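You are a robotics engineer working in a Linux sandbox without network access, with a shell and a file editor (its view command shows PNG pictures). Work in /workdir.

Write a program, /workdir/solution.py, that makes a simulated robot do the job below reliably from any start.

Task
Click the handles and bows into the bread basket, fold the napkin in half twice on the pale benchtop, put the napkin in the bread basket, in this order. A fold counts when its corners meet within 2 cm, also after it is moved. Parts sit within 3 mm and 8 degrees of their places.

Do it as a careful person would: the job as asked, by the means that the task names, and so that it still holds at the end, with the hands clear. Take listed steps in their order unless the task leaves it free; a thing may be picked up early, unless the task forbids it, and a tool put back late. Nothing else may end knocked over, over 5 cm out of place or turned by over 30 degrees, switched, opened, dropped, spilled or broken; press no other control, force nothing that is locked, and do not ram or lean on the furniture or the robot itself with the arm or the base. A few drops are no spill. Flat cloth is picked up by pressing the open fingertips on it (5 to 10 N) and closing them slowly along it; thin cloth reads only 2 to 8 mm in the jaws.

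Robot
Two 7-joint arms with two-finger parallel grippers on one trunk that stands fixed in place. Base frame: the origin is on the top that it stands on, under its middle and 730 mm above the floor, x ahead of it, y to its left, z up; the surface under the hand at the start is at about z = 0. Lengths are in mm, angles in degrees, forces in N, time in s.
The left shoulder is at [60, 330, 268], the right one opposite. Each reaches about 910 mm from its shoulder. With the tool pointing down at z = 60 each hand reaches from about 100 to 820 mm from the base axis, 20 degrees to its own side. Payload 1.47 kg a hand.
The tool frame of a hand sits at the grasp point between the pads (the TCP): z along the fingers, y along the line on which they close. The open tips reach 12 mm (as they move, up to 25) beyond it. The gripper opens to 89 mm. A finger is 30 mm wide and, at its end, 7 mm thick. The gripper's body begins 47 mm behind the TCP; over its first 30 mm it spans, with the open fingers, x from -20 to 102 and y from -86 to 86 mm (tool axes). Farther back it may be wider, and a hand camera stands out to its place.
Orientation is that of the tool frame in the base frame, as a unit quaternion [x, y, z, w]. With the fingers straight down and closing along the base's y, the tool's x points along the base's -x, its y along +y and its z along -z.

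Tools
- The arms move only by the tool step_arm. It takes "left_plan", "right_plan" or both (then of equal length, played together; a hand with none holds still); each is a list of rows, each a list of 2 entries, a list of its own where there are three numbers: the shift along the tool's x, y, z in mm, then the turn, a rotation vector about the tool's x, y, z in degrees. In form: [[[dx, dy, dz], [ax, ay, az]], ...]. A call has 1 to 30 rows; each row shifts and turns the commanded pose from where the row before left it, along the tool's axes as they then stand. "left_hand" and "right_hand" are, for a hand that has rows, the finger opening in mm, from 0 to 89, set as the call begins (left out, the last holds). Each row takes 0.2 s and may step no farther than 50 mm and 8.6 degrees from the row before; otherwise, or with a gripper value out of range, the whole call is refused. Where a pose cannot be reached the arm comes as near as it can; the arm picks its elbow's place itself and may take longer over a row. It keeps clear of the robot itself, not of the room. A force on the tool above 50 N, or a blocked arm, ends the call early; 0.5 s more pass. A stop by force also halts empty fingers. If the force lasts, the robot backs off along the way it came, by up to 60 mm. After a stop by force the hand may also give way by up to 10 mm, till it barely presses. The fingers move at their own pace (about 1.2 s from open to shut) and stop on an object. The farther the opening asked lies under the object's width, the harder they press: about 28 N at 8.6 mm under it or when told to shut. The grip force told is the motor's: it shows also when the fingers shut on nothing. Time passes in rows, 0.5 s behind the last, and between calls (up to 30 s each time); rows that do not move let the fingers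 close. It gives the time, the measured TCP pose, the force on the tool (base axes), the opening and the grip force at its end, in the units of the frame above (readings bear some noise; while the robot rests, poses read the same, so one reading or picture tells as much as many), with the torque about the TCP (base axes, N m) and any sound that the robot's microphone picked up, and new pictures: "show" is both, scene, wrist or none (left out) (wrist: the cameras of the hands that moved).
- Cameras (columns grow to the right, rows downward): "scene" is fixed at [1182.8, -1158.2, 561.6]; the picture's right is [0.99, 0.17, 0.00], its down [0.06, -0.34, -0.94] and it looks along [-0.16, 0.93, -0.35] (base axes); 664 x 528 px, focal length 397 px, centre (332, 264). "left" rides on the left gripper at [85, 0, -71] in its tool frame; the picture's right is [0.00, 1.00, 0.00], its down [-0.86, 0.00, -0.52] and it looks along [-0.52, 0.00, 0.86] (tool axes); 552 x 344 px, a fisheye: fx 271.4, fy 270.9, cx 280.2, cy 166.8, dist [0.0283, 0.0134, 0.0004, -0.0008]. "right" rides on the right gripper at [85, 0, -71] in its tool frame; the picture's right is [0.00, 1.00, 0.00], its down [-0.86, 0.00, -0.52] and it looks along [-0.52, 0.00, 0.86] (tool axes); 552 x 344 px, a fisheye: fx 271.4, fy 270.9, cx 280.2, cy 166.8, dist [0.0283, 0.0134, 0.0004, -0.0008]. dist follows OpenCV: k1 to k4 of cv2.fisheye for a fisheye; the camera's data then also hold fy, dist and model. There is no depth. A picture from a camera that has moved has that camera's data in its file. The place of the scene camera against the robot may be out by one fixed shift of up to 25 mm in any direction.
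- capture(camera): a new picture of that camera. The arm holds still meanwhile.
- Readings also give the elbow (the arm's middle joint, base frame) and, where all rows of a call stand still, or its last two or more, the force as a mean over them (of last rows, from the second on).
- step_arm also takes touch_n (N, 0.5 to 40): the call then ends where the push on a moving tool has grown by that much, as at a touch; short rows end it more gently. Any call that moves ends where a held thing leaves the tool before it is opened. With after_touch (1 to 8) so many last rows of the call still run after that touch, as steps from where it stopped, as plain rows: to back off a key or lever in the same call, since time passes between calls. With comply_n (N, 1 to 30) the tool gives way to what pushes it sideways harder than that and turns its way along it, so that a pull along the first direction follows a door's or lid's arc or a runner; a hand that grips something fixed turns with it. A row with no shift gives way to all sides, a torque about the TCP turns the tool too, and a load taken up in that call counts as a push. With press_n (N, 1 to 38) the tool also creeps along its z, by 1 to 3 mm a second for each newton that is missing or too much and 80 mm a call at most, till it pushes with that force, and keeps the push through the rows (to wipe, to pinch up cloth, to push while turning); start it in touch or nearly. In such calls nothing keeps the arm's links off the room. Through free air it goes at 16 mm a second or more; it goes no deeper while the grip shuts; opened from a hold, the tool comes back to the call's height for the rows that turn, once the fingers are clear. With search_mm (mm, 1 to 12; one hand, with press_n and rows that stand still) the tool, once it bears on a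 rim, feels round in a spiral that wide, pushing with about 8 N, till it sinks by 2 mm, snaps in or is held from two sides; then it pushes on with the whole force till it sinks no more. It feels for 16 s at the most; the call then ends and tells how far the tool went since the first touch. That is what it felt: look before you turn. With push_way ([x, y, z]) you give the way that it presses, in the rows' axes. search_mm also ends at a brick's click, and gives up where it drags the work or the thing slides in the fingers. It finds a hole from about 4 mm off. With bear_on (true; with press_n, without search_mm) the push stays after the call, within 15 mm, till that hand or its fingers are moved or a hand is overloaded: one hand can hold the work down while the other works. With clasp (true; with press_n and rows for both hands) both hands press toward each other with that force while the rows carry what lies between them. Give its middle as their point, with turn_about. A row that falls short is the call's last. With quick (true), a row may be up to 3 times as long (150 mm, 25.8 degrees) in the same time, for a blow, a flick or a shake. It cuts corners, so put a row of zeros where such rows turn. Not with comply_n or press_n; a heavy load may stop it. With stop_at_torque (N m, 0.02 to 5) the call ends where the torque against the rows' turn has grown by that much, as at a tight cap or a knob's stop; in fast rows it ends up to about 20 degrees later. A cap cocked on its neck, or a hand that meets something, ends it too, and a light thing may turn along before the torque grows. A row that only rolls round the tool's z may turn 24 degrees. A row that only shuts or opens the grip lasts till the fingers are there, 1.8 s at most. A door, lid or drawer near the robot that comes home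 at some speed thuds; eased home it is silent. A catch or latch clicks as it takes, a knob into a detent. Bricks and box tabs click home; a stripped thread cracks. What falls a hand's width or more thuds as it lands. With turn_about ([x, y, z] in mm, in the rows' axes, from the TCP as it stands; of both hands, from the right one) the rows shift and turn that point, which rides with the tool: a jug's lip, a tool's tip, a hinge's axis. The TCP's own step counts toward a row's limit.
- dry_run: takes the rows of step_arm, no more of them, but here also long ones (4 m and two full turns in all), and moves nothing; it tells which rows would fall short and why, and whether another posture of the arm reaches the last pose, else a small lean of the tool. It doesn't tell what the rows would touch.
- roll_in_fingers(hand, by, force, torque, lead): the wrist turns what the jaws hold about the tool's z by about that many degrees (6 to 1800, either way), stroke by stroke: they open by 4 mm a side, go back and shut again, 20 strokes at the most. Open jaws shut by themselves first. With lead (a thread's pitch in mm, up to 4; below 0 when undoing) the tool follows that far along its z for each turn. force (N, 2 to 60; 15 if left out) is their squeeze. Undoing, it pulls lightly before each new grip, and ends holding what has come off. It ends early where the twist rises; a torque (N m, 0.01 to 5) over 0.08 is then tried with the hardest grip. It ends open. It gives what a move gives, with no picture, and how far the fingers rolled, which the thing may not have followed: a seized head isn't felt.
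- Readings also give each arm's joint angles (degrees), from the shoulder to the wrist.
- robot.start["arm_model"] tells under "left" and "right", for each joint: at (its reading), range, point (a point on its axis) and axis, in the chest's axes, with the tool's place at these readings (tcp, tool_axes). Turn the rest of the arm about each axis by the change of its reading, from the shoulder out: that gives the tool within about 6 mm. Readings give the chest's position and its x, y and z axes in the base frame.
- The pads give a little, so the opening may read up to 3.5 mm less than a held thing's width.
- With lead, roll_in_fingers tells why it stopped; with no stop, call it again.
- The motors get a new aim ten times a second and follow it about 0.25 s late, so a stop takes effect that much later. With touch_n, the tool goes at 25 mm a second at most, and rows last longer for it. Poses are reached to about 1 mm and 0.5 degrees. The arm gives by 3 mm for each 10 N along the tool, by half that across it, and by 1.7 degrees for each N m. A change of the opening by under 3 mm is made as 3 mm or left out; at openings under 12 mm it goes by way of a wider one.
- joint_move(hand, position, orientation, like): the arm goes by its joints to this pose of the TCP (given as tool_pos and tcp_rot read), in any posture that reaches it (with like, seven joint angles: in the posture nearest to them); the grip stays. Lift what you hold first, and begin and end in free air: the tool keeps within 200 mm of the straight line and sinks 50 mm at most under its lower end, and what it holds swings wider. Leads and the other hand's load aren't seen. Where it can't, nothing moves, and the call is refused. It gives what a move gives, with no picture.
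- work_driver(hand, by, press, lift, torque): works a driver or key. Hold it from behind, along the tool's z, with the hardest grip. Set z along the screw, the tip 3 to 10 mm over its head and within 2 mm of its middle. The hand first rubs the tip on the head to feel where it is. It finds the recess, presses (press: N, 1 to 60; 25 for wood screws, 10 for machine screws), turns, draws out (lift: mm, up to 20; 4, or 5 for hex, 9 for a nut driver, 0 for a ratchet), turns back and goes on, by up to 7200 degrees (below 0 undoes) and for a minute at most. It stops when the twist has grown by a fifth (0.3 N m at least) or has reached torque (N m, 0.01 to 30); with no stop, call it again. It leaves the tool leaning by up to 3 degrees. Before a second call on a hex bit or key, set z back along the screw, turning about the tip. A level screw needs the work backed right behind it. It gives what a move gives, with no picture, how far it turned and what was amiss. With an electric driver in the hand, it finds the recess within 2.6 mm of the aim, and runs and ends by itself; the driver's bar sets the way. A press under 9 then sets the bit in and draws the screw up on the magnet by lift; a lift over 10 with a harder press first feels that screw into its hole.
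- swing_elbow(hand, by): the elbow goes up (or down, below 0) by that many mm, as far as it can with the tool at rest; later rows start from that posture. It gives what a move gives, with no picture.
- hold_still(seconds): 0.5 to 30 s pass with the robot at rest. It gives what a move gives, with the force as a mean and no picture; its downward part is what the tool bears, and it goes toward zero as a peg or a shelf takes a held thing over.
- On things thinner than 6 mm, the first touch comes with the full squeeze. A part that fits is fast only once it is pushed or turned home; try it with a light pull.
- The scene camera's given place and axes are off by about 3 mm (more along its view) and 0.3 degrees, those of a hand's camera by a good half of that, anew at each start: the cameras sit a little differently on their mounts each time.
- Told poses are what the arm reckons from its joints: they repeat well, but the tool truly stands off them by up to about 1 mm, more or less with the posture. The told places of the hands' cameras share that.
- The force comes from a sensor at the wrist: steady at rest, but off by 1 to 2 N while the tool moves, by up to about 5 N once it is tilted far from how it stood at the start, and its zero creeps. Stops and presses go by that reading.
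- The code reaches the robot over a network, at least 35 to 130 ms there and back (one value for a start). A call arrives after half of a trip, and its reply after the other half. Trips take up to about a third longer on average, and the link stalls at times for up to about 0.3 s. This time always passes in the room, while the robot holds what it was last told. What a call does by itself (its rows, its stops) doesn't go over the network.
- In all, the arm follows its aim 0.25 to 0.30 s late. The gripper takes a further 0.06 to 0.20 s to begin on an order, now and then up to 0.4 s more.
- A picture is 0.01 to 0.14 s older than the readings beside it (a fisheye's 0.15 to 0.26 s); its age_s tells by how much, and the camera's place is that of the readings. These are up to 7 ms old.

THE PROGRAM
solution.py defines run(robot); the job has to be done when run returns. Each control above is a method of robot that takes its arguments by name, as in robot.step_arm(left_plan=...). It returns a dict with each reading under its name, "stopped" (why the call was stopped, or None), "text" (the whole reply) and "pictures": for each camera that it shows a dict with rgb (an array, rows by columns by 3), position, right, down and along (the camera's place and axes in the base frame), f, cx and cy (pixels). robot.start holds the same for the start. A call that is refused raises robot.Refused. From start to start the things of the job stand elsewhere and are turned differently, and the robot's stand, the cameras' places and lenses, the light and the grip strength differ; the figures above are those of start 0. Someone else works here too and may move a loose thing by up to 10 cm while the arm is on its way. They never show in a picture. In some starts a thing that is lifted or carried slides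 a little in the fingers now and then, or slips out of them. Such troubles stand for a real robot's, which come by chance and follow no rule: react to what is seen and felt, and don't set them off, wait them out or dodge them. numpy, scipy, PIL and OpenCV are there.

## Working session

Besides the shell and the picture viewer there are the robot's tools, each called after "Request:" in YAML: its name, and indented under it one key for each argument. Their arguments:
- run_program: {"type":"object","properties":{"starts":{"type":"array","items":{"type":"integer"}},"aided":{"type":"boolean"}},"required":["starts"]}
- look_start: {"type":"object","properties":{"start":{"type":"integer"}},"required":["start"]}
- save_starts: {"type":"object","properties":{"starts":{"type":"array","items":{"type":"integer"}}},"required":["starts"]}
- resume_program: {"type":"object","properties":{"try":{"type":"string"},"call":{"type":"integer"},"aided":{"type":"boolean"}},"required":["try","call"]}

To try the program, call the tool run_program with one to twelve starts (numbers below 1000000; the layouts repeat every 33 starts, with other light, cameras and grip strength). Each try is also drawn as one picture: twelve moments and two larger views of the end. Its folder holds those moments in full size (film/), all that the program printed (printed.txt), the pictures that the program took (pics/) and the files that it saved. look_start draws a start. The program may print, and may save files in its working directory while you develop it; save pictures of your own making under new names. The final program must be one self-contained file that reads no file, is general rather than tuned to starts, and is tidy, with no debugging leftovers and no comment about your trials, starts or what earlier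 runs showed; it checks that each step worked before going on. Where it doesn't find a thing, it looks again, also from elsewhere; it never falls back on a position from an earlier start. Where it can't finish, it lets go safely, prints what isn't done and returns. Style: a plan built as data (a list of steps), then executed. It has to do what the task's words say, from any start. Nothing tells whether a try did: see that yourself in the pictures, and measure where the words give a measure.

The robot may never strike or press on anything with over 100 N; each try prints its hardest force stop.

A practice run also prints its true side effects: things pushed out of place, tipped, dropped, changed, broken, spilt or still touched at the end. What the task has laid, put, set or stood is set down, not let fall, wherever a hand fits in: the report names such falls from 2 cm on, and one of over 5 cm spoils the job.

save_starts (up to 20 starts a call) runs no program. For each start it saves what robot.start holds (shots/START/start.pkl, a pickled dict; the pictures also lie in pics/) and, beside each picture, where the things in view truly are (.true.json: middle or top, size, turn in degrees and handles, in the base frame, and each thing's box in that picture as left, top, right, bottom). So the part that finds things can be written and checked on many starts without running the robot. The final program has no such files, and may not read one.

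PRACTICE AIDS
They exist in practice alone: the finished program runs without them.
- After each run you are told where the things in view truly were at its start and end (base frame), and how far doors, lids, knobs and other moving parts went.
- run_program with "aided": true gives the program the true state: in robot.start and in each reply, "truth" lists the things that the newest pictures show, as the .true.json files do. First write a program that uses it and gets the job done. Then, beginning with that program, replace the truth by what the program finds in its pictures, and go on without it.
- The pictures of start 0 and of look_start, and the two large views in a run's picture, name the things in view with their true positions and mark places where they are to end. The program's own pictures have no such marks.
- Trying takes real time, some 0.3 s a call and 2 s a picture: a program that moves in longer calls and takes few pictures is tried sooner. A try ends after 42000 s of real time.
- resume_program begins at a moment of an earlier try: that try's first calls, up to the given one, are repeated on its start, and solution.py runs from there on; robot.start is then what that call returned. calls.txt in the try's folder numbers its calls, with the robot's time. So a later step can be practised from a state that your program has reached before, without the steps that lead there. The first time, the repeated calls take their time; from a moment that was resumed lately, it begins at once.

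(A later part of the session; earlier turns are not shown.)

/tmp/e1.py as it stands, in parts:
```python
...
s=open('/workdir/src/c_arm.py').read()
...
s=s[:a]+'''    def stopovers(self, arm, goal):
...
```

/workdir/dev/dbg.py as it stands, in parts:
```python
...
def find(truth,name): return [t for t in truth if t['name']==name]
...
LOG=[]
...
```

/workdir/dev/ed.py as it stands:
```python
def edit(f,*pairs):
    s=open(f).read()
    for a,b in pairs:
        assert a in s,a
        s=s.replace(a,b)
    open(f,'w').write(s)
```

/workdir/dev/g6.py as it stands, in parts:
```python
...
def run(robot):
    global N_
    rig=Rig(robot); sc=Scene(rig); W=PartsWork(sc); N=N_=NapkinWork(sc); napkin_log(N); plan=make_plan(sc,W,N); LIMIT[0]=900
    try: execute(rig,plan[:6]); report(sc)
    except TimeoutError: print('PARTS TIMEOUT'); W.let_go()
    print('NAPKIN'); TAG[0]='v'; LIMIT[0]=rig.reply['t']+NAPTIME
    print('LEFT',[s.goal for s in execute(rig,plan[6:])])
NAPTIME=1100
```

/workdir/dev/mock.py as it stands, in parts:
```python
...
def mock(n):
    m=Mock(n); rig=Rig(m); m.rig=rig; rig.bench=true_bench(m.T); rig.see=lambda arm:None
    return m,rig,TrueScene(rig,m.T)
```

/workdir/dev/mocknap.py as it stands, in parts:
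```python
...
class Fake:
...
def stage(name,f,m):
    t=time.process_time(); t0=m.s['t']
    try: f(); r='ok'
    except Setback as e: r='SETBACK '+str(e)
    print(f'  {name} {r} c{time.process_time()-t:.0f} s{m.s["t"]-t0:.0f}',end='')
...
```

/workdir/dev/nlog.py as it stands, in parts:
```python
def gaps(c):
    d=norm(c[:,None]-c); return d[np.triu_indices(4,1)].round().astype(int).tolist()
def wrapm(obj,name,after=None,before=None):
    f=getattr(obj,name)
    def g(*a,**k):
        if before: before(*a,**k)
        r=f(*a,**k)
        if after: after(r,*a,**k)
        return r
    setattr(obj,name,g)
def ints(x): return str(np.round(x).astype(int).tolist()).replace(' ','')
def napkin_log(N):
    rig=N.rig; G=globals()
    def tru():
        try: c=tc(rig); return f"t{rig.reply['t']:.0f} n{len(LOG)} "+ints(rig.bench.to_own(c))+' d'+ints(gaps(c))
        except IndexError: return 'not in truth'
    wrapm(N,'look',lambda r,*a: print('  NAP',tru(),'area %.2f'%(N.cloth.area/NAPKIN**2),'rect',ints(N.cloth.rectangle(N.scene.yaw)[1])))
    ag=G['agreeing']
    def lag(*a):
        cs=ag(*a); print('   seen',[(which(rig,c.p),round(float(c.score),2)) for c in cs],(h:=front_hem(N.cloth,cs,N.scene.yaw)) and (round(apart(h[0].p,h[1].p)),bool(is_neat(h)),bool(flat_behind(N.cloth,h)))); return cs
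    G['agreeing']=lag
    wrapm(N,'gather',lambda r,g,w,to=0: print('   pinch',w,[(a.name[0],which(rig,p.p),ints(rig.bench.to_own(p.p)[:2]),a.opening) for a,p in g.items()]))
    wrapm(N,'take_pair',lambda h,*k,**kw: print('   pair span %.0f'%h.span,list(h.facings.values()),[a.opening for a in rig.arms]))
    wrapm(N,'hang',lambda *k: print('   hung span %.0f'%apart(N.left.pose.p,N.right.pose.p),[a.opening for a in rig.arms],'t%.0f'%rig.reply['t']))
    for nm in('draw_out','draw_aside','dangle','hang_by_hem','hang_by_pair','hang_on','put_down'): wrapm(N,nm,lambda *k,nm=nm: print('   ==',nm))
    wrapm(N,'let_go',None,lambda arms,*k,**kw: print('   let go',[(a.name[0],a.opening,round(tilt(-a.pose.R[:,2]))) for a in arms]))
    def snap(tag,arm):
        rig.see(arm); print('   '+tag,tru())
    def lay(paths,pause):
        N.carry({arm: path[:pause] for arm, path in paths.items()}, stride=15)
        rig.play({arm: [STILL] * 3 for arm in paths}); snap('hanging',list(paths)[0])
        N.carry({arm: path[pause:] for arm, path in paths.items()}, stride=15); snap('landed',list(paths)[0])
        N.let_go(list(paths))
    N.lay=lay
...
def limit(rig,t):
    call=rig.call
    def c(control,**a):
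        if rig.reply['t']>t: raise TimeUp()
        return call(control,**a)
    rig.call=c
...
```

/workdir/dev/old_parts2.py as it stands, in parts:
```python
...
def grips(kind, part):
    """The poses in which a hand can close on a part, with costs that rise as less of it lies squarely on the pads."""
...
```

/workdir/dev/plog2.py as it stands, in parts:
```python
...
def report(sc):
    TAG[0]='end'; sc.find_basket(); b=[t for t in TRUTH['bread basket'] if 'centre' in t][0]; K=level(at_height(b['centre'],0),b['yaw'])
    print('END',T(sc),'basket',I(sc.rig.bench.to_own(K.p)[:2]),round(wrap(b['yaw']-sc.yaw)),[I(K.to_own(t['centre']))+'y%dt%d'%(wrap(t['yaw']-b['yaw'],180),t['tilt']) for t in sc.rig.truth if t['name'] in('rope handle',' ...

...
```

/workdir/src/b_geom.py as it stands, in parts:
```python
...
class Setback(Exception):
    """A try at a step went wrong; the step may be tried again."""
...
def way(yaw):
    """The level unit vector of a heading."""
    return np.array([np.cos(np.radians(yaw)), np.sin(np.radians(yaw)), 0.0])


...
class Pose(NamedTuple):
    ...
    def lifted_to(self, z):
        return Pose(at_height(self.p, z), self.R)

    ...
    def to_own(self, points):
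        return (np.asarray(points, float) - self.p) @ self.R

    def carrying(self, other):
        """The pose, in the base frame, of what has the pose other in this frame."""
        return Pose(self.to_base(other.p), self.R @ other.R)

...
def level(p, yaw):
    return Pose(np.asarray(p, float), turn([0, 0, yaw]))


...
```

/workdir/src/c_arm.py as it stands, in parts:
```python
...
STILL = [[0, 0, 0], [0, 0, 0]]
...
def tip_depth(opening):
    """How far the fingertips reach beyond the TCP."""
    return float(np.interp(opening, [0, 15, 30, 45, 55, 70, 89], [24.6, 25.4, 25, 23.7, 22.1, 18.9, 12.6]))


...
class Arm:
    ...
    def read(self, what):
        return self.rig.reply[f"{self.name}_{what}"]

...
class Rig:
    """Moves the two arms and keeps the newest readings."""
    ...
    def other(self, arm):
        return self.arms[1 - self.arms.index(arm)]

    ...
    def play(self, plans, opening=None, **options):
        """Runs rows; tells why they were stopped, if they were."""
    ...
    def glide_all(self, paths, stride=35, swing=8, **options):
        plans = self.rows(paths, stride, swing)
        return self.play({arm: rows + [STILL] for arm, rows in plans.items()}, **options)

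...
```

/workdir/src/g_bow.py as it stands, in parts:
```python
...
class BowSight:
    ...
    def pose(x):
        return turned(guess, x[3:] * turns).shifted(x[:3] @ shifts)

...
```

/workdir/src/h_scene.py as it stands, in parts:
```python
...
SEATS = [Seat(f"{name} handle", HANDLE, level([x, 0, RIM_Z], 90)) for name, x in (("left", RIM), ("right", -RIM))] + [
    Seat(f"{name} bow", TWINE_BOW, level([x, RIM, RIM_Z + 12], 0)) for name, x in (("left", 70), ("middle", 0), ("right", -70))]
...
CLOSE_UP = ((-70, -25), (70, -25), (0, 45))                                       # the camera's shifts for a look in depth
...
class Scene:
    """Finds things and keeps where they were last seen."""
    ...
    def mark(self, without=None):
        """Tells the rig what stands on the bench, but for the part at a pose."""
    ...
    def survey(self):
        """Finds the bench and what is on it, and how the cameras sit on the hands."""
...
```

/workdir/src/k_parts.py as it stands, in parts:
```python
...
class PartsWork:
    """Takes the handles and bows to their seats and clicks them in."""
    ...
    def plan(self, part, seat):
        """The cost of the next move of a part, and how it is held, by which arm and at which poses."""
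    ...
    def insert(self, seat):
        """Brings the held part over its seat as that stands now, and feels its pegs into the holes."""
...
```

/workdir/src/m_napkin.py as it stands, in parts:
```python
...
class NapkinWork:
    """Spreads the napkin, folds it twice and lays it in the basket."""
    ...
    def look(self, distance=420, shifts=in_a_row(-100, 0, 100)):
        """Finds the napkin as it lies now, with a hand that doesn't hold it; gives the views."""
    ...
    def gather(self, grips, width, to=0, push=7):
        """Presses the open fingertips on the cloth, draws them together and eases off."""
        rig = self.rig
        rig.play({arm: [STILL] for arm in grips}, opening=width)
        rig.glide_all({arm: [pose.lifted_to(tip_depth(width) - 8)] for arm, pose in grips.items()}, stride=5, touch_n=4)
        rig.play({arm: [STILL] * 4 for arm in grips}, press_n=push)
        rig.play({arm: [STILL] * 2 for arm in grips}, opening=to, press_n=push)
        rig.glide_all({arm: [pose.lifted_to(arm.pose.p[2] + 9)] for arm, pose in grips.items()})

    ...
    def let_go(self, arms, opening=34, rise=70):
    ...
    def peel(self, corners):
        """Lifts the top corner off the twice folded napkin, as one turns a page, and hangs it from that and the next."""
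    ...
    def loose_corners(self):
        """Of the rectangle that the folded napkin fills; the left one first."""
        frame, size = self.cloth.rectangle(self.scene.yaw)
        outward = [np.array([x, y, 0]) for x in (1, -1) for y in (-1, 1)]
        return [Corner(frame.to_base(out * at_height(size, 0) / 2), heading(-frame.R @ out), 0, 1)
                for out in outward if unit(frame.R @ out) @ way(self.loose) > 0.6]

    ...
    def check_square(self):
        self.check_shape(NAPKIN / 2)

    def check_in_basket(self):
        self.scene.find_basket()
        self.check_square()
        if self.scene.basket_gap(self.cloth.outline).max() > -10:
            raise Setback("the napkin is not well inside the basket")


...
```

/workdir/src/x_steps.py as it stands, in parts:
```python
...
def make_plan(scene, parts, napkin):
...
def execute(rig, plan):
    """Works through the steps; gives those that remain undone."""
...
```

```bash
cd /workdir && cat dev/dbg.py dev/plog.py dev/plog2.py dev/nv.py nl.sh; cat dev/mockspread.py
```

```text
# ---- dev helpers
import pickle, time
np.set_printoptions(precision=1,suppress=True,linewidth=170)
def extra(l):
    return [x[:200] for x in l['text'].split('\n') if not x.startswith(('left_','right_','t:','chest')) and 'joints allow' not in x and 'stops so far' not in x]
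def say(arm,tag=''):
    l=arm.rig.reply
    print(tag,arm.name[0],'t',l['t'],'p',arm.pose.p,'F',arm.force,'o',arm.opening,'g',arm.read('gripper_force'),extra(l) or '')
def true_bench(truth):
    t=[t for t in truth if t['name']=='pale benchtop'][0]
    f=level(t['top'],t['yaw']); return level(f.to_base([0,-400,0]),t['yaw'])
def find(truth,name): return [t for t in truth if t['name']==name]
def true_basket(truth):
    t=[t for t in truth if t['name']=='bread basket' and 'centre' in t][0]
    return level(at_height(t['centre'],0),t['yaw'])
def nap(rig,cam='scene',tag='',quiet=False):
    for c in [cam,'scene','right','left']:
        T=rig.robot.capture(camera=c)['truth']; t=find(T,'napkin')
        if t: break
    t=t[0]; c=np.array(t['own_corners'])
    if not quiet: print('  NAP',tag,rig.bench.to_own(c).round().astype(int).tolist(),'open',t['lies_open'],'top',t['top_z'],'sides',norm(c-np.roll(c,-1,0)).round().astype(int).tolist())
    return c
def lookdown(rig,target,h=430,arms=None,alone=True):
    best=None
    for arm in arms or rig.arms:
        for y in range(0,360,30):
            R=pointing(y,-31); c=np.array([target[0],target[1],h])+way(y)*h*0.25
            P=Pose(c-R@[85,0,-71],R); s=arm.strain(P)
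            if best is None or s<best[0]: best=(s,arm,P)
    rig.travel(best[1],best[2],alone=alone); return best[1]
MODEL={'left': {'at': [27.25, 6.54, 11.41, 88.71, -1.3, 84.89, -141.3], 'range': [[-175.0, 175.0], [-116.0, 118.0], [-175.0, 175.0], [-3.0, 181.0], [-175.0, 175.0], [-95.0, 178.0], [-175.0, 175.0]], 'point': [[60.0, 330.0, 0.0], [60.0, 330.0, 0.0], [89.7, 314.7, 291.1], [130.4, 282.1, 285.3], [403.1, 65.8, 331.9], [403.1, 65.8, 331.9], [462.4, 18.3, 234.9]], 'axis': [[0.0, 0.0, -1.0], [0.4579, 0.889, 0.0], [-0.1012, 0.0521, -0.9935], [0.6235, 0.7815, -0.0225], [-0.7773, 0.6227, 0.0892], [0.6252, 0.7804, 0.0], [0.0001, -0.0001, 1.0]], 'slides': [False, False, False, False, False, False, False], 'tcp': [462.4, 18.3, 85.1], 'tool_axes': [[-1.0, 0.0, 0.0001], [0.0, 1.0, 0.0001], [-0.0001, 0.0001, -1.0]]}, 'right': {'at': [-62.59, -25.86, 42.03, 118.72, 17.11, 81.45, 153.72], 'range': [[-175.0, 175.0], [-116.0, 118.0], [-175.0, 175.0], [-3.0, 181.0], [-175.0, 175.0], [-95.0, 178.0], [-175.0, 175.0]], 'point': [[60.0, -330.0, 0.0], [60.0, -330.0, 0.0], [1.2, -216.5, 263.7], [48.5, -231.5, 280.7], [372.5, -365.2, 303.2], [372.5, -365.2, 303.2], [440.7, -398.8, 206.2]], 'axis': [[0.0, 0.0, 1.0], [0.8878, 0.4603, 0.0], [-0.2008, 0.3873, 0.8998], [0.3821, 0.8767, -0.2921], [0.8876, -0.4362, -0.1482], [0.4409, 0.8975, -0.0011], [0.0, -0.0012, -1.0]], 'slides': [False, False, False, False, False, False, False], 'tcp': [440.7, -399.0, 56.4], 'tool_axes': [[-1.0, -0.0021, 0.0], [-0.0021, 1.0, -0.0012], [0.0, -0.0012, -1.0]]}}
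def resumed(robot,bench=None):
    robot.start.setdefault('arm_model',MODEL)
    if 'left_tool_pos' not in robot.start:
        r=robot.hold_still(seconds=0.5); r.pop('pictures',None); robot.start.update(r)
    rig=Rig(robot)
    T=sum([robot.capture(camera=c)['truth'] for c in ('scene','left','right')],[]) if bench is None else None
    rig.bench=true_bench(T) if bench is None else level(level(bench[:2]+[0],bench[2]).to_base([0,-400,0]),bench[2])
    return rig
LOG=[]
def hook(rig):
    cap=rig.robot.capture
    def see(arm):
        r=cap(camera=arm.name); rig.truth=r.get('truth'); rig.pic=r['pictures'][arm.name]; return View(rig.pic)
    rig.see=see
def keep(rig,tag,**kw):
    LOG.append(dict(tag=tag,pic=rig.pic,truth=rig.truth,t=rig.reply['t'],bench=tuple(rig.bench),**kw)); pickle.dump(LOG,open('log.pkl','wb'))
def tc(rig,tag=None):
    t=find(rig.truth,'napkin')[0]; c=np.array(t['own_corners'])
    if tag: print('  NAP',tag,rig.bench.to_own(c).round().astype(int).tolist(),t['lies_open'],'top',t['top_z'],'sides',norm(c-np.roll(c,-1,0)).round().astype(int).tolist())
    return c
_call=Rig.call; QUIET=False
def _loud(self,control,**a):
    r=_call(self,control,**a)
    if r['stopped'] and not (a.get('touch_n') and 'as was asked' in str(r['stopped'])) and 'it sank and bears' not in str(r['stopped']) and not (QUIET and 'left the tool' in r['stopped']): print('   !!',control,r['t'],r['stopped'][:150])
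    return r
Rig.call=_loud
def guarded(fn):
    def run(robot):
        try: fn(robot)
        except Exception as e:
            import traceback; print('EXC',repr(e)[:200],[(f.name,f.lineno) for f in traceback.extract_tb(e.__traceback__)[1:]])
    return run
def cs(rig,tag,cam='left'):
    for c in (cam,'scene'):
        r=rig.robot.capture(camera=c); t=find(r['truth'],'napkin')
        if t: break
    c=rig.bench.to_own(np.array(t[0]['own_corners']))
    print(f'  {tag:8s}',str(c.round().astype(int).tolist()).replace(' ',''),'tips',[str(rig.bench.to_own(a.pose.to_base([0,0,25])).round().astype(int).tolist()).replace(' ','')+f'o{a.opening}' for a in rig.arms if not a.parked])
    return c
# ---- dev logging for real-scene runs
import sys
TRUTH={}
def _see(self,arm):
    r=self.robot.capture(camera=arm.name); self.truth=r.get('truth') or []; self.pic=r['pictures'][arm.name]
    for n in {t['name'] for t in self.truth}: TRUTH[n]=[t for t in self.truth if t['name']==n]
    LOG.append(dict(tag=TAG[0],pic=self.pic,truth=self.truth,t=self.reply['t'],bench=tuple(self.bench) if self.bench else None,o=arm.opening,arm=arm.name,tool=tuple(arm.pose),mount=tuple(arm.mount)))
    return View(self.pic,arm.opening,arm.mount)
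Rig.see=_see; TAG=['']; OUT={}
def I(v): return str(np.round(v).astype(int).tolist()).replace(' ','')
def F(v): return str(np.round(np.asarray(v,float),1).tolist()).replace(' ','')
def err(name,pose,period=360):
    ts=[t for t in TRUTH.get(name,[]) if 'centre' in t]
    if not ts: return '?'
    t=min(ts,key=lambda t:apart(t['centre'],pose.p)); return F(pose.to_own(t['centre'])[:2])+'y%.1f'%wrap(t['yaw']-heading(pose.R[:,0]),period)
def berr(b):
    ts=TRUTH.get('twine bow',[])
    if not ts: return '?'
    c=b.to_base([0,0,-9.5]); t=min(ts,key=lambda t:norm(t['centre']-c))
    return 't%.0f(%d) d%s y%.0f'%(tilt(b.R[:,2]),t['tilt'],F(t['centre']-c),wrap(t['yaw']-heading(b.R[:,0]),180))
CALLS=[]
class Recorder:
    def __init__(self,robot): self.robot,self.start,self.Refused=robot,robot.start,robot.Refused
    def __getattr__(self,name):
        def f(**a):
            try: r=getattr(self.robot,name)(**a)
            except self.Refused as e: CALLS.append((name,a,str(e))); raise
            CALLS.append((name,a,r)); return r
        return f
def logged(fn):
    def run(robot):
        out=sys.stdout; sys.stdout=open('log.txt','w',buffering=1); t0=time.process_time()
        for t in robot.start.get('truth') or []: TRUTH.setdefault(t['name'],[]).append(t)
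        try: guarded(fn)(Recorder(robot))
        finally:
            print('cpu %.0f'%(time.process_time()-t0)); pickle.dump(LOG,open('log.pkl','wb')); pickle.dump(OUT,open('out.pkl','wb')); pickle.dump((robot.start,CALLS),open('calls.pkl','wb')); sys.stdout=out
    return run
def lam(P): return tilt(-P.R[:,2])*np.sign(-P.R[2,0])
def after(cls,name,fn):
    old=getattr(cls,name)
    def new(self,*a,**k):
        TAG[0]=name; r=old(self,*a,**k)
        try: fn(self,r,*a,**k)
        except Exception as e: print('logerr',name,repr(e))
        return r
    setattr(cls,name,new)
def T(W): return '%.0f'%W.rig.reply['t']
def herr(h):
    ts=TRUTH.get('rope handle',[]); c=h.to_base([0,0,21.5]); t=min(ts,key=lambda t:norm(t['centre']-c))
    return 't%.0f(%d) d%s y%.0f at%s'%(tilt(h.R[:,2]),t['tilt'],F(t['centre']-c),wrap(t['yaw']+90-heading(h.R[:,0]),180),I(t['centre']))
def gname(g): return [k for k in ('BY_TOP','BY_FOOT','BY_LOOPS','BY_STEM','BY_ROPE') if globals()[k] is g][0][3:].lower()
after(PartsWork,'take',lambda W,part,parts,seat:print(' ',T(W),'take',gname(W.grip),W.arm.name[0],'l%.0f'%lam(W.arm.pose),'hold',I([W.held.to_base(W.grip.point)[0],24-W.held.to_base(W.grip.point)[2]]),'o',W.arm.opening,berr(part) if W.kind is not HANDLE else herr(part) if W.grip is not BY_TOP else '','firm'*int(W.firm)))
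_m=PartsWork.measure
def measure(W):
    h=W.held; TAG[0]='measure'; _m(W)
    try:
        if W.grip is BY_LOOPS: LOG[-1].update(prior=tuple(h),held=tuple(W.held)); print('   measure',F(W.held.p-h.p),berr(W.arm.pose.carrying(W.held)),'firm'*int(W.firm))
    except Exception as e: print('logerr measure',repr(e))
PartsWork.measure=measure
after(PartsWork,'approach',lambda W,r,arm,pose,back,**k:print('    approach l%.0f short %.1f'%(lam(pose),r),'t%.0f'%tilt(arm.pose.carrying(W.held).R[:,2]) if W.arm else '') if abs(r)>1.5 or 'beyond' in k else None)
after(PartsWork,'lay',lambda W,r,*st:print('   laid',W.laid and I(W.rig.bench.to_own(W.laid[0])[:2])))
_f=PartsWork.feel_in
def feel_in(W,pose,seat):
    g=W.rig.glide; Z=[]; axes=(W.scene.basket.R@seat.place.R).T[:2]
    def glide(arm,*p,**k):
        r=g(arm,*p,**k)
        if k.get('touch_n')==4: Z.append(np.r_[axes@(arm.pose.p-pose.p),arm.pose.p[2]-pose.p[2]])
        return r
    W.rig.glide=glide
    try: return _f(W,pose,seat)
    finally:
        del W.rig.glide; OUT.setdefault('dabs',[]).append((seat.name,Z))
        try: print('   dabs',T(W),len(Z),' '.join(F(z) for z in Z[:2]+Z[2:][-3:]),'o',W.arm.opening,'basket',err('bread basket',W.scene.basket))
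        except Exception as e: print('logerr dabs',repr(e))
PartsWork.feel_in=feel_in
after(PartsWork,'press',lambda W,r,arm,*p:print('   pressed',p[-1],T(W),W.rig.snapped,'dz %.1f'%(arm.pose.carrying(W.held).p[2]-46) if W.arm else 'z %.0f'%arm.pose.p[2]))
def tyaw(b):
    t=min(TRUTH['twine bow'],key=lambda t:apart(t['centre'],b.p)); return 'Y%d'%wrap(t['yaw']-[k for k in TRUTH['bread basket'] if 'centre' in k][0]['yaw'],180)
after(Scene,'look_at_bows',lambda S,r,place,d:print('   see',[berr(b)+' '+(tyaw(b) if place[2]>50 else '') for b in r]) if d!=200 or place[2]>50 else None)
after(PartsWork,'straighten',lambda W,r,b:print('   straightened',T(W)))
after(Scene,'fallen_handle_near',lambda S,r,place,d,*a:print('   fallen',d,herr(r)) if d<300 else None)
_sw=Rig.swing_to
def swing_to(R,arm,pose,*o):
    try: _sw(R,arm,pose,*o)
    except Setback as e: print('   sw',e,np.degrees(arm.joints).round().tolist()); raise
Rig.swing_to=swing_to
def report(sc):
    TAG[0]='end'; sc.find_basket(); b=[t for t in TRUTH['bread basket'] if 'centre' in t][0]; K=level(at_height(b['centre'],0),b['yaw'])
    print('END',T(sc),'basket',I(sc.rig.bench.to_own(K.p)[:2]),round(wrap(b['yaw']-sc.yaw)),[I(K.to_own(t['centre']))+'y%dt%d'%(wrap(t['yaw']-b['yaw'],180),t['tilt']) for t in sc.rig.truth if t['name'] in('rope handle','twine bow')])

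_c2=Rig.call; LIMIT=[1300]
def _lim(self,control,**a):
    if self.reply['t']>LIMIT[0]: LIMIT[0]=1e9; raise TimeoutError('limit')
    return _c2(self,control,**a)
Rig.call=_lim

_c3=Rig.call
def _ref(self,control,**a):
    try: return _c3(self,control,**a)
    except Setback as e: raise
Rig.call=_ref
exec(open('/workdir/dev/off.py').read())
import re,functools
@functools.cache
def logof(run,s): return pickle.load(open(f'/workdir/runs/{run}_start{s}/log.pkl','rb'))
def states(run,s):
    out=[]
    for l in open(f'/workdir/runs/{run}_start{s}/log.txt'):
        if l.startswith('AGAIN'): break
        m=re.match(r'\s*NAP t(\d+) n(\d+) .* area ([\d.]+)',l)
        if m: out.append((int(m[1]),int(m[2]),float(m[3])))
    return out
def entries(run,s,n):
    L=logof(run,s); ls=[L[n-1]]
    for l in L[n-2::-1][:2]:
        if l['arm']==ls[0]['arm'] and np.abs(l['tool'][1]-ls[0]['tool'][1]).max()<0.03 and ls[0]['t']-l['t']<5: ls.insert(0,l)
        else: break
    return ls
def views_of(ls): return [View(l['pic'],l['o'],Pose(*l['mount'])) for l in ls]
def picture(ls,size=(440,400),cell=1.4,at=(0,180),text='',marks=()):
    B=Pose(*ls[0]['bench']); P=Plan(B.carrying(level([*at,2],0)),size,cell)
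    im=P.draw(views_of(ls))[0].astype(np.uint8)[...,::-1].copy(); c=truec(ls[-1])
    if c is not None:
        for i,k in enumerate(P.index(c).astype(int)): cv2.circle(im,tuple(map(int,k)),5,[(0,0,255),(0,200,0),(255,0,255),(0,255,255)][i],1)
    for p in marks: cv2.drawMarker(im,tuple(map(int,P.index(p))),(0,0,0),cv2.MARKER_TILTED_CROSS,8,1)
    im=im[::-1].copy(); cv2.putText(im,text,(3,13),0,0.45,(0,0,255),1); return im
def sheet(ims,cols,name):
    ims=ims+[np.zeros_like(ims[0])]*(-len(ims)%cols)
    cv2.imwrite(f'/workdir/v/{name}.png',np.vstack([np.hstack(ims[i:i+cols]) for i in range(0,len(ims),cols)]))
def gaps(c):
    d=norm(c[:,None]-c); return d[np.triu_indices(4,1)].round().astype(int).tolist()
#!/bin/bash
r=$1; shift
for s in "$@"; do echo "=== $s"; sed -n '/^NAPKIN/,$p' runs/${r}_start$s/log.txt | grep -v "let go\|^done\|^NAPKIN" | sed "s/^ *//; s/, /,/g; s/'//g" | cut -c1-170; done
import sys,time
exec(open('/workdir/dev/mock.py').read()); exec(open('/workdir/dev/nv.py').read().split('\n',1)[1])
def I(v): return str(np.round(v).astype(int).tolist()).replace(' ','')
def one(run,s,k=0,folded=False,hangs=0):
    m,rig,scene=mock(s%33); N=NapkinWork(scene); N.loose,N.hangs=(scene.yaw-90 if folded else None),hangs; rig.flip_cost=6
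    ls=entries(run,s,states(run,s)[k][1]); rig.bench=scene.area=Pose(*ls[0]['bench']); rig.truth=ls[-1]['truth']; c=tc(rig)
    vs=views_of(ls); N.cloth=Cloth(vs,level(c.mean(0)*[1,1,0],scene.yaw)); cs=agreeing(vs,N.cloth.plan.frame); N.hem=front_hem(N.cloth,cs,scene.yaw) if N.cloth.cover>OPEN else None
    out=[]; g=N.pinch
    N.pinch=lambda arm,pose,w:(out.append(arm.name[0]+' '+which(rig,pose.p)),g(arm,pose,w))
    t=time.process_time()
    for move,*a in N.next_moves(cs):
        try: move(*a); out.append(move.__name__); break
        except OutOfReach: out.append('no '+move.__name__)
        except Setback as e: out.append(str(e)); break
    print(s,k,'cover %.2f'%N.cloth.cover,' '.join(f'{which(rig,c.p)}/{c.score:.2f}' for c in cs),N.hem and (round(apart(N.hem[0].p,N.hem[1].p)),is_neat(N.hem),flat_behind(N.cloth,N.hem)),out,'cpu %.1f'%(time.process_time()-t))
if __name__=='__main__':
    for a in eval(sys.argv[1]): one(*a)
```

```bash
cd /workdir && python3 - <<'EOF'
import sys
sys.path.insert(0,'/workdir/dev')
from ed import edit
edit('src/m_napkin.py',("arm.pose.p[2] + 9)] for arm, pose in grips.items()})","arm.pose.p[2] + 7 + 0.3 * push)] for arm, pose in grips.items()})"))
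edit('dev/nlog.py',("lambda r,g,w,to=0: print('   pinch',w,","lambda r,g,w,to=0,push=7: print('   pinch',w,"),
("'hang_on','put_down')","'hang_on','put_down','peel','hang_by_side','smooth')"),
("    wrapm(N,'let_go'","    wrapm(N,'draw_taut',lambda h,h0,*k,**kw: print('   taut %.0f>%.0f'%(h0.span,h.span),[a.opening for a in rig.arms]))\n    wrapm(N,'let_go'"))
edit('dev/mockspread.py',("N.loose,N.hangs=(scene.yaw-90 if folded else None),hangs;","N.loose=scene.yaw-90 if folded else None;"),(",hangs=0",""))
EOF
cat > dev/g7.py <<'EOF'
def variants(N,seed):
    rig=N.rig; count=itertools.count(seed); rnd=np.random.default_rng(seed)
    def slow(grips):
        N.gather(grips,44,to=38,push=12) if False else None
        rig.play({arm:[STILL] for arm in grips},opening=46)
        rig.glide_all({arm:[pose.lifted_to(tip_depth(46)-8)] for arm,pose in grips.items()},stride=5,touch_n=4)
        rig.play({arm:[STILL]*4 for arm in grips},press_n=12)
        for w in (42,38,34,30,25,20,14,0): rig.play({arm:[STILL] for arm in grips},opening=w,press_n=12)
        rig.glide_all({arm:[pose.lifted_to(arm.pose.p[2]+11)] for arm,pose in grips.items()})
    V=dict(B=lambda g:(N.gather(g,40,to=14,push=15),N.gather(g,44,push=15)),C=lambda g:(N.gather(g,40,to=14,push=28),N.gather(g,44,push=28)),D=slow,
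           E=lambda g:N.gather(g,44,push=20),F=lambda g:N.gather(g,69,push=20),G=lambda g:(N.gather(g,64,to=30,push=12),N.gather(g,44,push=12)))
    def both(grips):
        v='BCDEFG'[next(count)%6]; V[v](grips); A,B=sorted(grips,key=lambda a:rig.bench.to_own(grips[a].p)[1]); print('  VAR',v,A.opening,B.opening,'t%.0f'%rig.reply['t'])
    N.pinch_both_layers=both
    def gate(front):
        a,b=front.opening,rig.other(front).opening; ok=1.4<b<6.5 and (3.5<=a<6.5 or 2.9<a<3.5 and rnd.random()<0.4); print('  GATE',ok); return ok
    N.has_both_layers=gate
def truegap(rig):
    for l in LOG[::-1]:
        t=find(l['truth'],'napkin')
        if t: return max(gaps(np.array(t[0]['own_corners'])))
@logged
def run(robot):
    global N_
    rig=Rig(robot); sc=Scene(rig); W=PartsWork(sc); N=N_=NapkinWork(sc); napkin_log(N); TAG[0]='survey'; LIMIT[0]=1e9; sc.survey(); TAG[0]='v'
    sc.filled=list(SEATS); sc.racked=[]; sc.mark(); limit(rig,END); print('NAPKIN',ints(rig.bench.to_own([a.base for a in rig.arms])))
    variants(N,int(round(abs(robot.start['left_tool_pos'][0])*10+robot.start['right_tool_pos'][0]*10)))
    spread,f1,f2,basket=make_plan(sc,W,N)[6:]
    def check2():
        try: N.check_square(); ok=True
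        except Setback as e: print('  check:',e); ok=False
        TAG[0]='corner'
        with contextlib.suppress(Setback): rig.look(N.loose_corners()[0].p+20*way(N.loose+180),200,CLOSE_UP)
        TAG[0]='v'; g=truegap(rig); print('  FOLD2',g,ok,'t%.0f n%d'%(rig.reply['t'],len(LOG)))
        if g>19 or rig.reply['t']<TRANSFER: raise Setback('again')
    def check3():
        try: N.check_in_basket(); ok=True
        except Setback as e: print('  check:',e); ok=False
        TAG[0]='corner'
        with contextlib.suppress(Setback): rig.look(N.loose_corners()[0].p+20*way(N.loose+180),220,CLOSE_UP)
        TAG[0]='v'; print('  BASKET',truegap(rig),ok,'t%.0f n%d'%(rig.reply['t'],len(LOG))); raise Setback('again')
    print('LEFT',[s.goal for s in execute(rig,[spread,f1._replace(tries=30),f2._replace(check=check2,tries=30),basket._replace(check=check3,tries=9)])])
END,TRANSFER=1500,800
EOF
sed -i '/if False else None/d' dev/g7.py
./mk.sh dev/dbg.py dev/plog.py dev/plog2.py dev/ts.py dev/nlog.py dev/g7.py; python3 dev/mockspread.py "[(119,136,0),(119,117,1)]"; cat dev/replay.py; ls runs | grep ^119
```

```text
UNDEFINED N_ check 2606
UNDEFINED N_ check 2606
checked
DUPLICATE BENCH_EDGES
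DUPLICATE LOOP
SHADOWED Rig /workdir/dev/dbg.py
SHADOWED Rig /workdir/dev/plog.py
SHADOWED PartsWork /workdir/dev/plog2.py
SHADOWED PartsWork /workdir/dev/plog2.py
SHADOWED Rig /workdir/dev/plog2.py
SHADOWED Rig /workdir/dev/plog2.py
SHADOWED Rig /workdir/dev/plog2.py
136 0 cover 0.25 c2:2/0.99 c2:114/0.93 c0:2/0.89 c0:57/0.81 None ['no hang_by_pair', 'l c0:29', 'draw_out'] cpu 0.2
117 1 cover 0.23 c2:1/0.98 c3:7/0.98 c2:94/0.92 None ['l c2:29', 'r c3:24', 'hang_by_pair'] cpu 0.5
# usage: G,robot=load(run,start[,current]); then patch G[...] and call go(G,robot)
import pickle,os,sys,tempfile,io,contextlib
class End(BaseException): pass
class Replay:
    class Refused(Exception): pass
    def __init__(s,start,calls,stop=10**9): s.start,s.calls,s.i,s.stop=start,calls,0,stop
    def __getattr__(s,name):
        def f(**a):
            if s.i>=min(len(s.calls),s.stop): raise End('end')
            n,b,r=s.calls[s.i]
            if n!=name: raise End(f'diverged at {s.i}: {name} for {n}')
            s.i+=1
            if isinstance(r,str): raise s.Refused(r)
            return r
        return f
def load(run,start,stop=10**9,src=None):
    d=f'/workdir/runs/{run}_start{start}'; G={}
    exec(compile(open(src or d+'/solution.py').read().replace('@logged\n',''),'sol','exec'),G)
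    return G,Replay(*pickle.load(open(d+'/calls.pkl','rb')),stop)
def go(G,robot):
    try: G['run'](robot)
    except End as e: print(e)
119_start108
119_start112
119_start113
119_start116
119_start117
119_start118
119_start119
119_start122
119_start125
119_start129
119_start132
119_start136
```

```bash
cd /workdir && python3 - <<'EOF'
import sys
sys.path.insert(0,'/workdir/dev')
from ed import edit
edit('dev/g7.py',('''TAG[0]='survey'; LIMIT[0]=1e9; sc.survey(); TAG[0]='v'
    sc.filled=list(SEATS); sc.racked=[]; sc.mark(); limit(rig,END); print('NAPKIN',ints(rig.bench.to_own([a.base for a in rig.arms])))
''','''plan=make_plan(sc,W,N); LIMIT[0]=900
    try: execute(rig,plan[:6]); report(sc)
    except TimeoutError: print('PARTS TIMEOUT'); W.let_go()
    TAG[0]='v'; t0=rig.reply['t']; LIMIT[0]=t0+END; print('NAPKIN',t0,ints(rig.bench.to_own([a.base for a in rig.arms])))
'''),("make_plan(sc,W,N)[6:]","plan[6:]"),("rig.reply['t']<TRANSFER","rig.reply['t']-t0<TRANSFER"),("END,TRANSFER=1500,800","END,TRANSFER=1450,750"))
EOF
./mk.sh dev/dbg.py dev/plog.py dev/plog2.py dev/ts.py dev/nlog.py dev/g7.py | grep -v SHADOWED
cat > /tmp/mg7.py <<'EOF'
import sys
src=open('/workdir/dev/mocknap.py').read().split("for n in map")[0]
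exec(src)
LOG=[]
exec(open('/workdir/dev/nlog.py').read()); exec(open('/workdir/dev/g7.py').read().split('@logged')[0])
m,rig,scene=mock(0); B=rig.bench; N=NapkinWork(scene); rig.flip_cost=6; rig.truth=[]; napkin_log(N); variants(N,5)
N.cloth=Fake(B.carrying(level([8,98,0],0)),(316,160)); N.check_strip=lambda:None
stage('fold2',N.fold_again,m); m.grip=4
stage('fold2',N.fold_again,m)
N.cloth=Fake(B.carrying(level([0,98,0],0)),(160,160))
stage('peel',lambda:N.peel(N.loose_corners()),m)
EOF
python3 /tmp/mg7.py | cut -c1-150; time python3 dev/mockparts.py 0 13 18 20 | tail -30
```

```text
UNDEFINED N_ check 2606
UNDEFINED N_ check 2606
checked
DUPLICATE BENCH_EDGES
DUPLICATE LOOP
   pinch 64 [('l', '?', '[8,30]', 30.0), ('r', '?', '[8,167]', 30.0)]
   pinch 44 [('l', '?', '[8,30]', 2.0), ('r', '?', '[8,167]', 2.0)]
  VAR G 2.0 2.0 t20
  GATE False
   let go [('l', 2.0, 0), ('r', 2.0, 0)]
   == smooth
   pinch 40 [('l', '?', '[8,30]', 14.0), ('r', '?', '[8,167]', 14.0)]
   pinch 44 [('l', '?', '[8,30]', 2.0), ('r', '?', '[8,167]', 2.0)]
  VAR B 2.0 2.0 t49
  GATE False
   let go [('l', 2.0, 0), ('r', 2.0, 0)]
   == smooth
   pinch 40 [('l', '?', '[8,30]', 14.0), ('r', '?', '[8,167]', 14.0)]
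   pinch 44 [('l', '?', '[8,30]', 2.0), ('r', '?', '[8,167]', 2.0)]
  VAR C 2.0 2.0 t79
  GATE False
   let go [('l', 2.0, 0), ('r', 2.0, 0)]
   == smooth
  VAR D 2.0 2.0 t109
  GATE False
   let go [('l', 2.0, 0), ('r', 2.0, 0)]
   == smooth
   pinch 44 [('l', '?', '[8,30]', 2.0), ('r', '?', '[8,167]', 2.0)]
  VAR E 2.0 2.0 t134
  GATE False
   let go [('l', 2.0, 0), ('r', 2.0, 0)]
   == smooth
  fold2 SETBACK the fingers did not get hold of both layers c2 s143   pinch 69 [('l', '?', '[8,30]', 4), ('r', '?', '[8,167]', 4)]
  VAR F 4 4 t159
  GATE True
   taut 137>141 [4, 4]
   hanging not in truth
   landed not in truth
   let go [('l', 4, 0), ('r', 4, 0)]
  fold2 ok c0 s33   pinch 32 [('r', '?', '[61,70]', 4)]
   pinch 32 [('l', '?', '[61,70]', 4)]
   pair span 150 [90, 90] [4, 4]
   taut 150>161 [4, 4]
   hung span 155 [4, 4] t216
   let go [('l', 4, 0), ('r', 4, 0)]
   == put_down
   == peel
  peel ok c0 s43
  h r t0 l40 1;   h r t93 l-43 1;   b r t52 l-34 1;   b r t90 l-50 1;   b r t180 l30 0;lay t90 z24 [-440.  360.];  b r t90 l-40 1; 0 left 0 t 348 calls 207 cpu 26
  h r t0 l40 1;   h r t93 l-43 1;   b r t0 l0 1;   b r t99 l-39 1;   b r t99 l24 0;lay t78 z11 [-440.  360.];  b r t66 l-46 1; 13 left 0 t 351 calls 209 cpu 31
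  h r t0 l0 1;   h r t93 l-43 1;   b l t90 l-20 0;lay t78 z11 [ 80. 160.];  b r t66 l-46 1;   b r t90 l-30 0;lay t90 z11 [-520.  240.];  b r t90 l-60 1;   b r t90 l20 0;lay t66 z14 [ 80. 120.];  b r t66 l-46 1; 18 left 0 t 425 calls 251 cpu 34
  h r t0 l20 1;   h r t93 l-53 1;   b r t0 l20 1;   b r t49 l20 1;   b r t98 l-49 1; 20 left 0 t 315 calls 188 cpu 32
real	2m3.890s
user	2m2.385s
sys	0m0.051s
```

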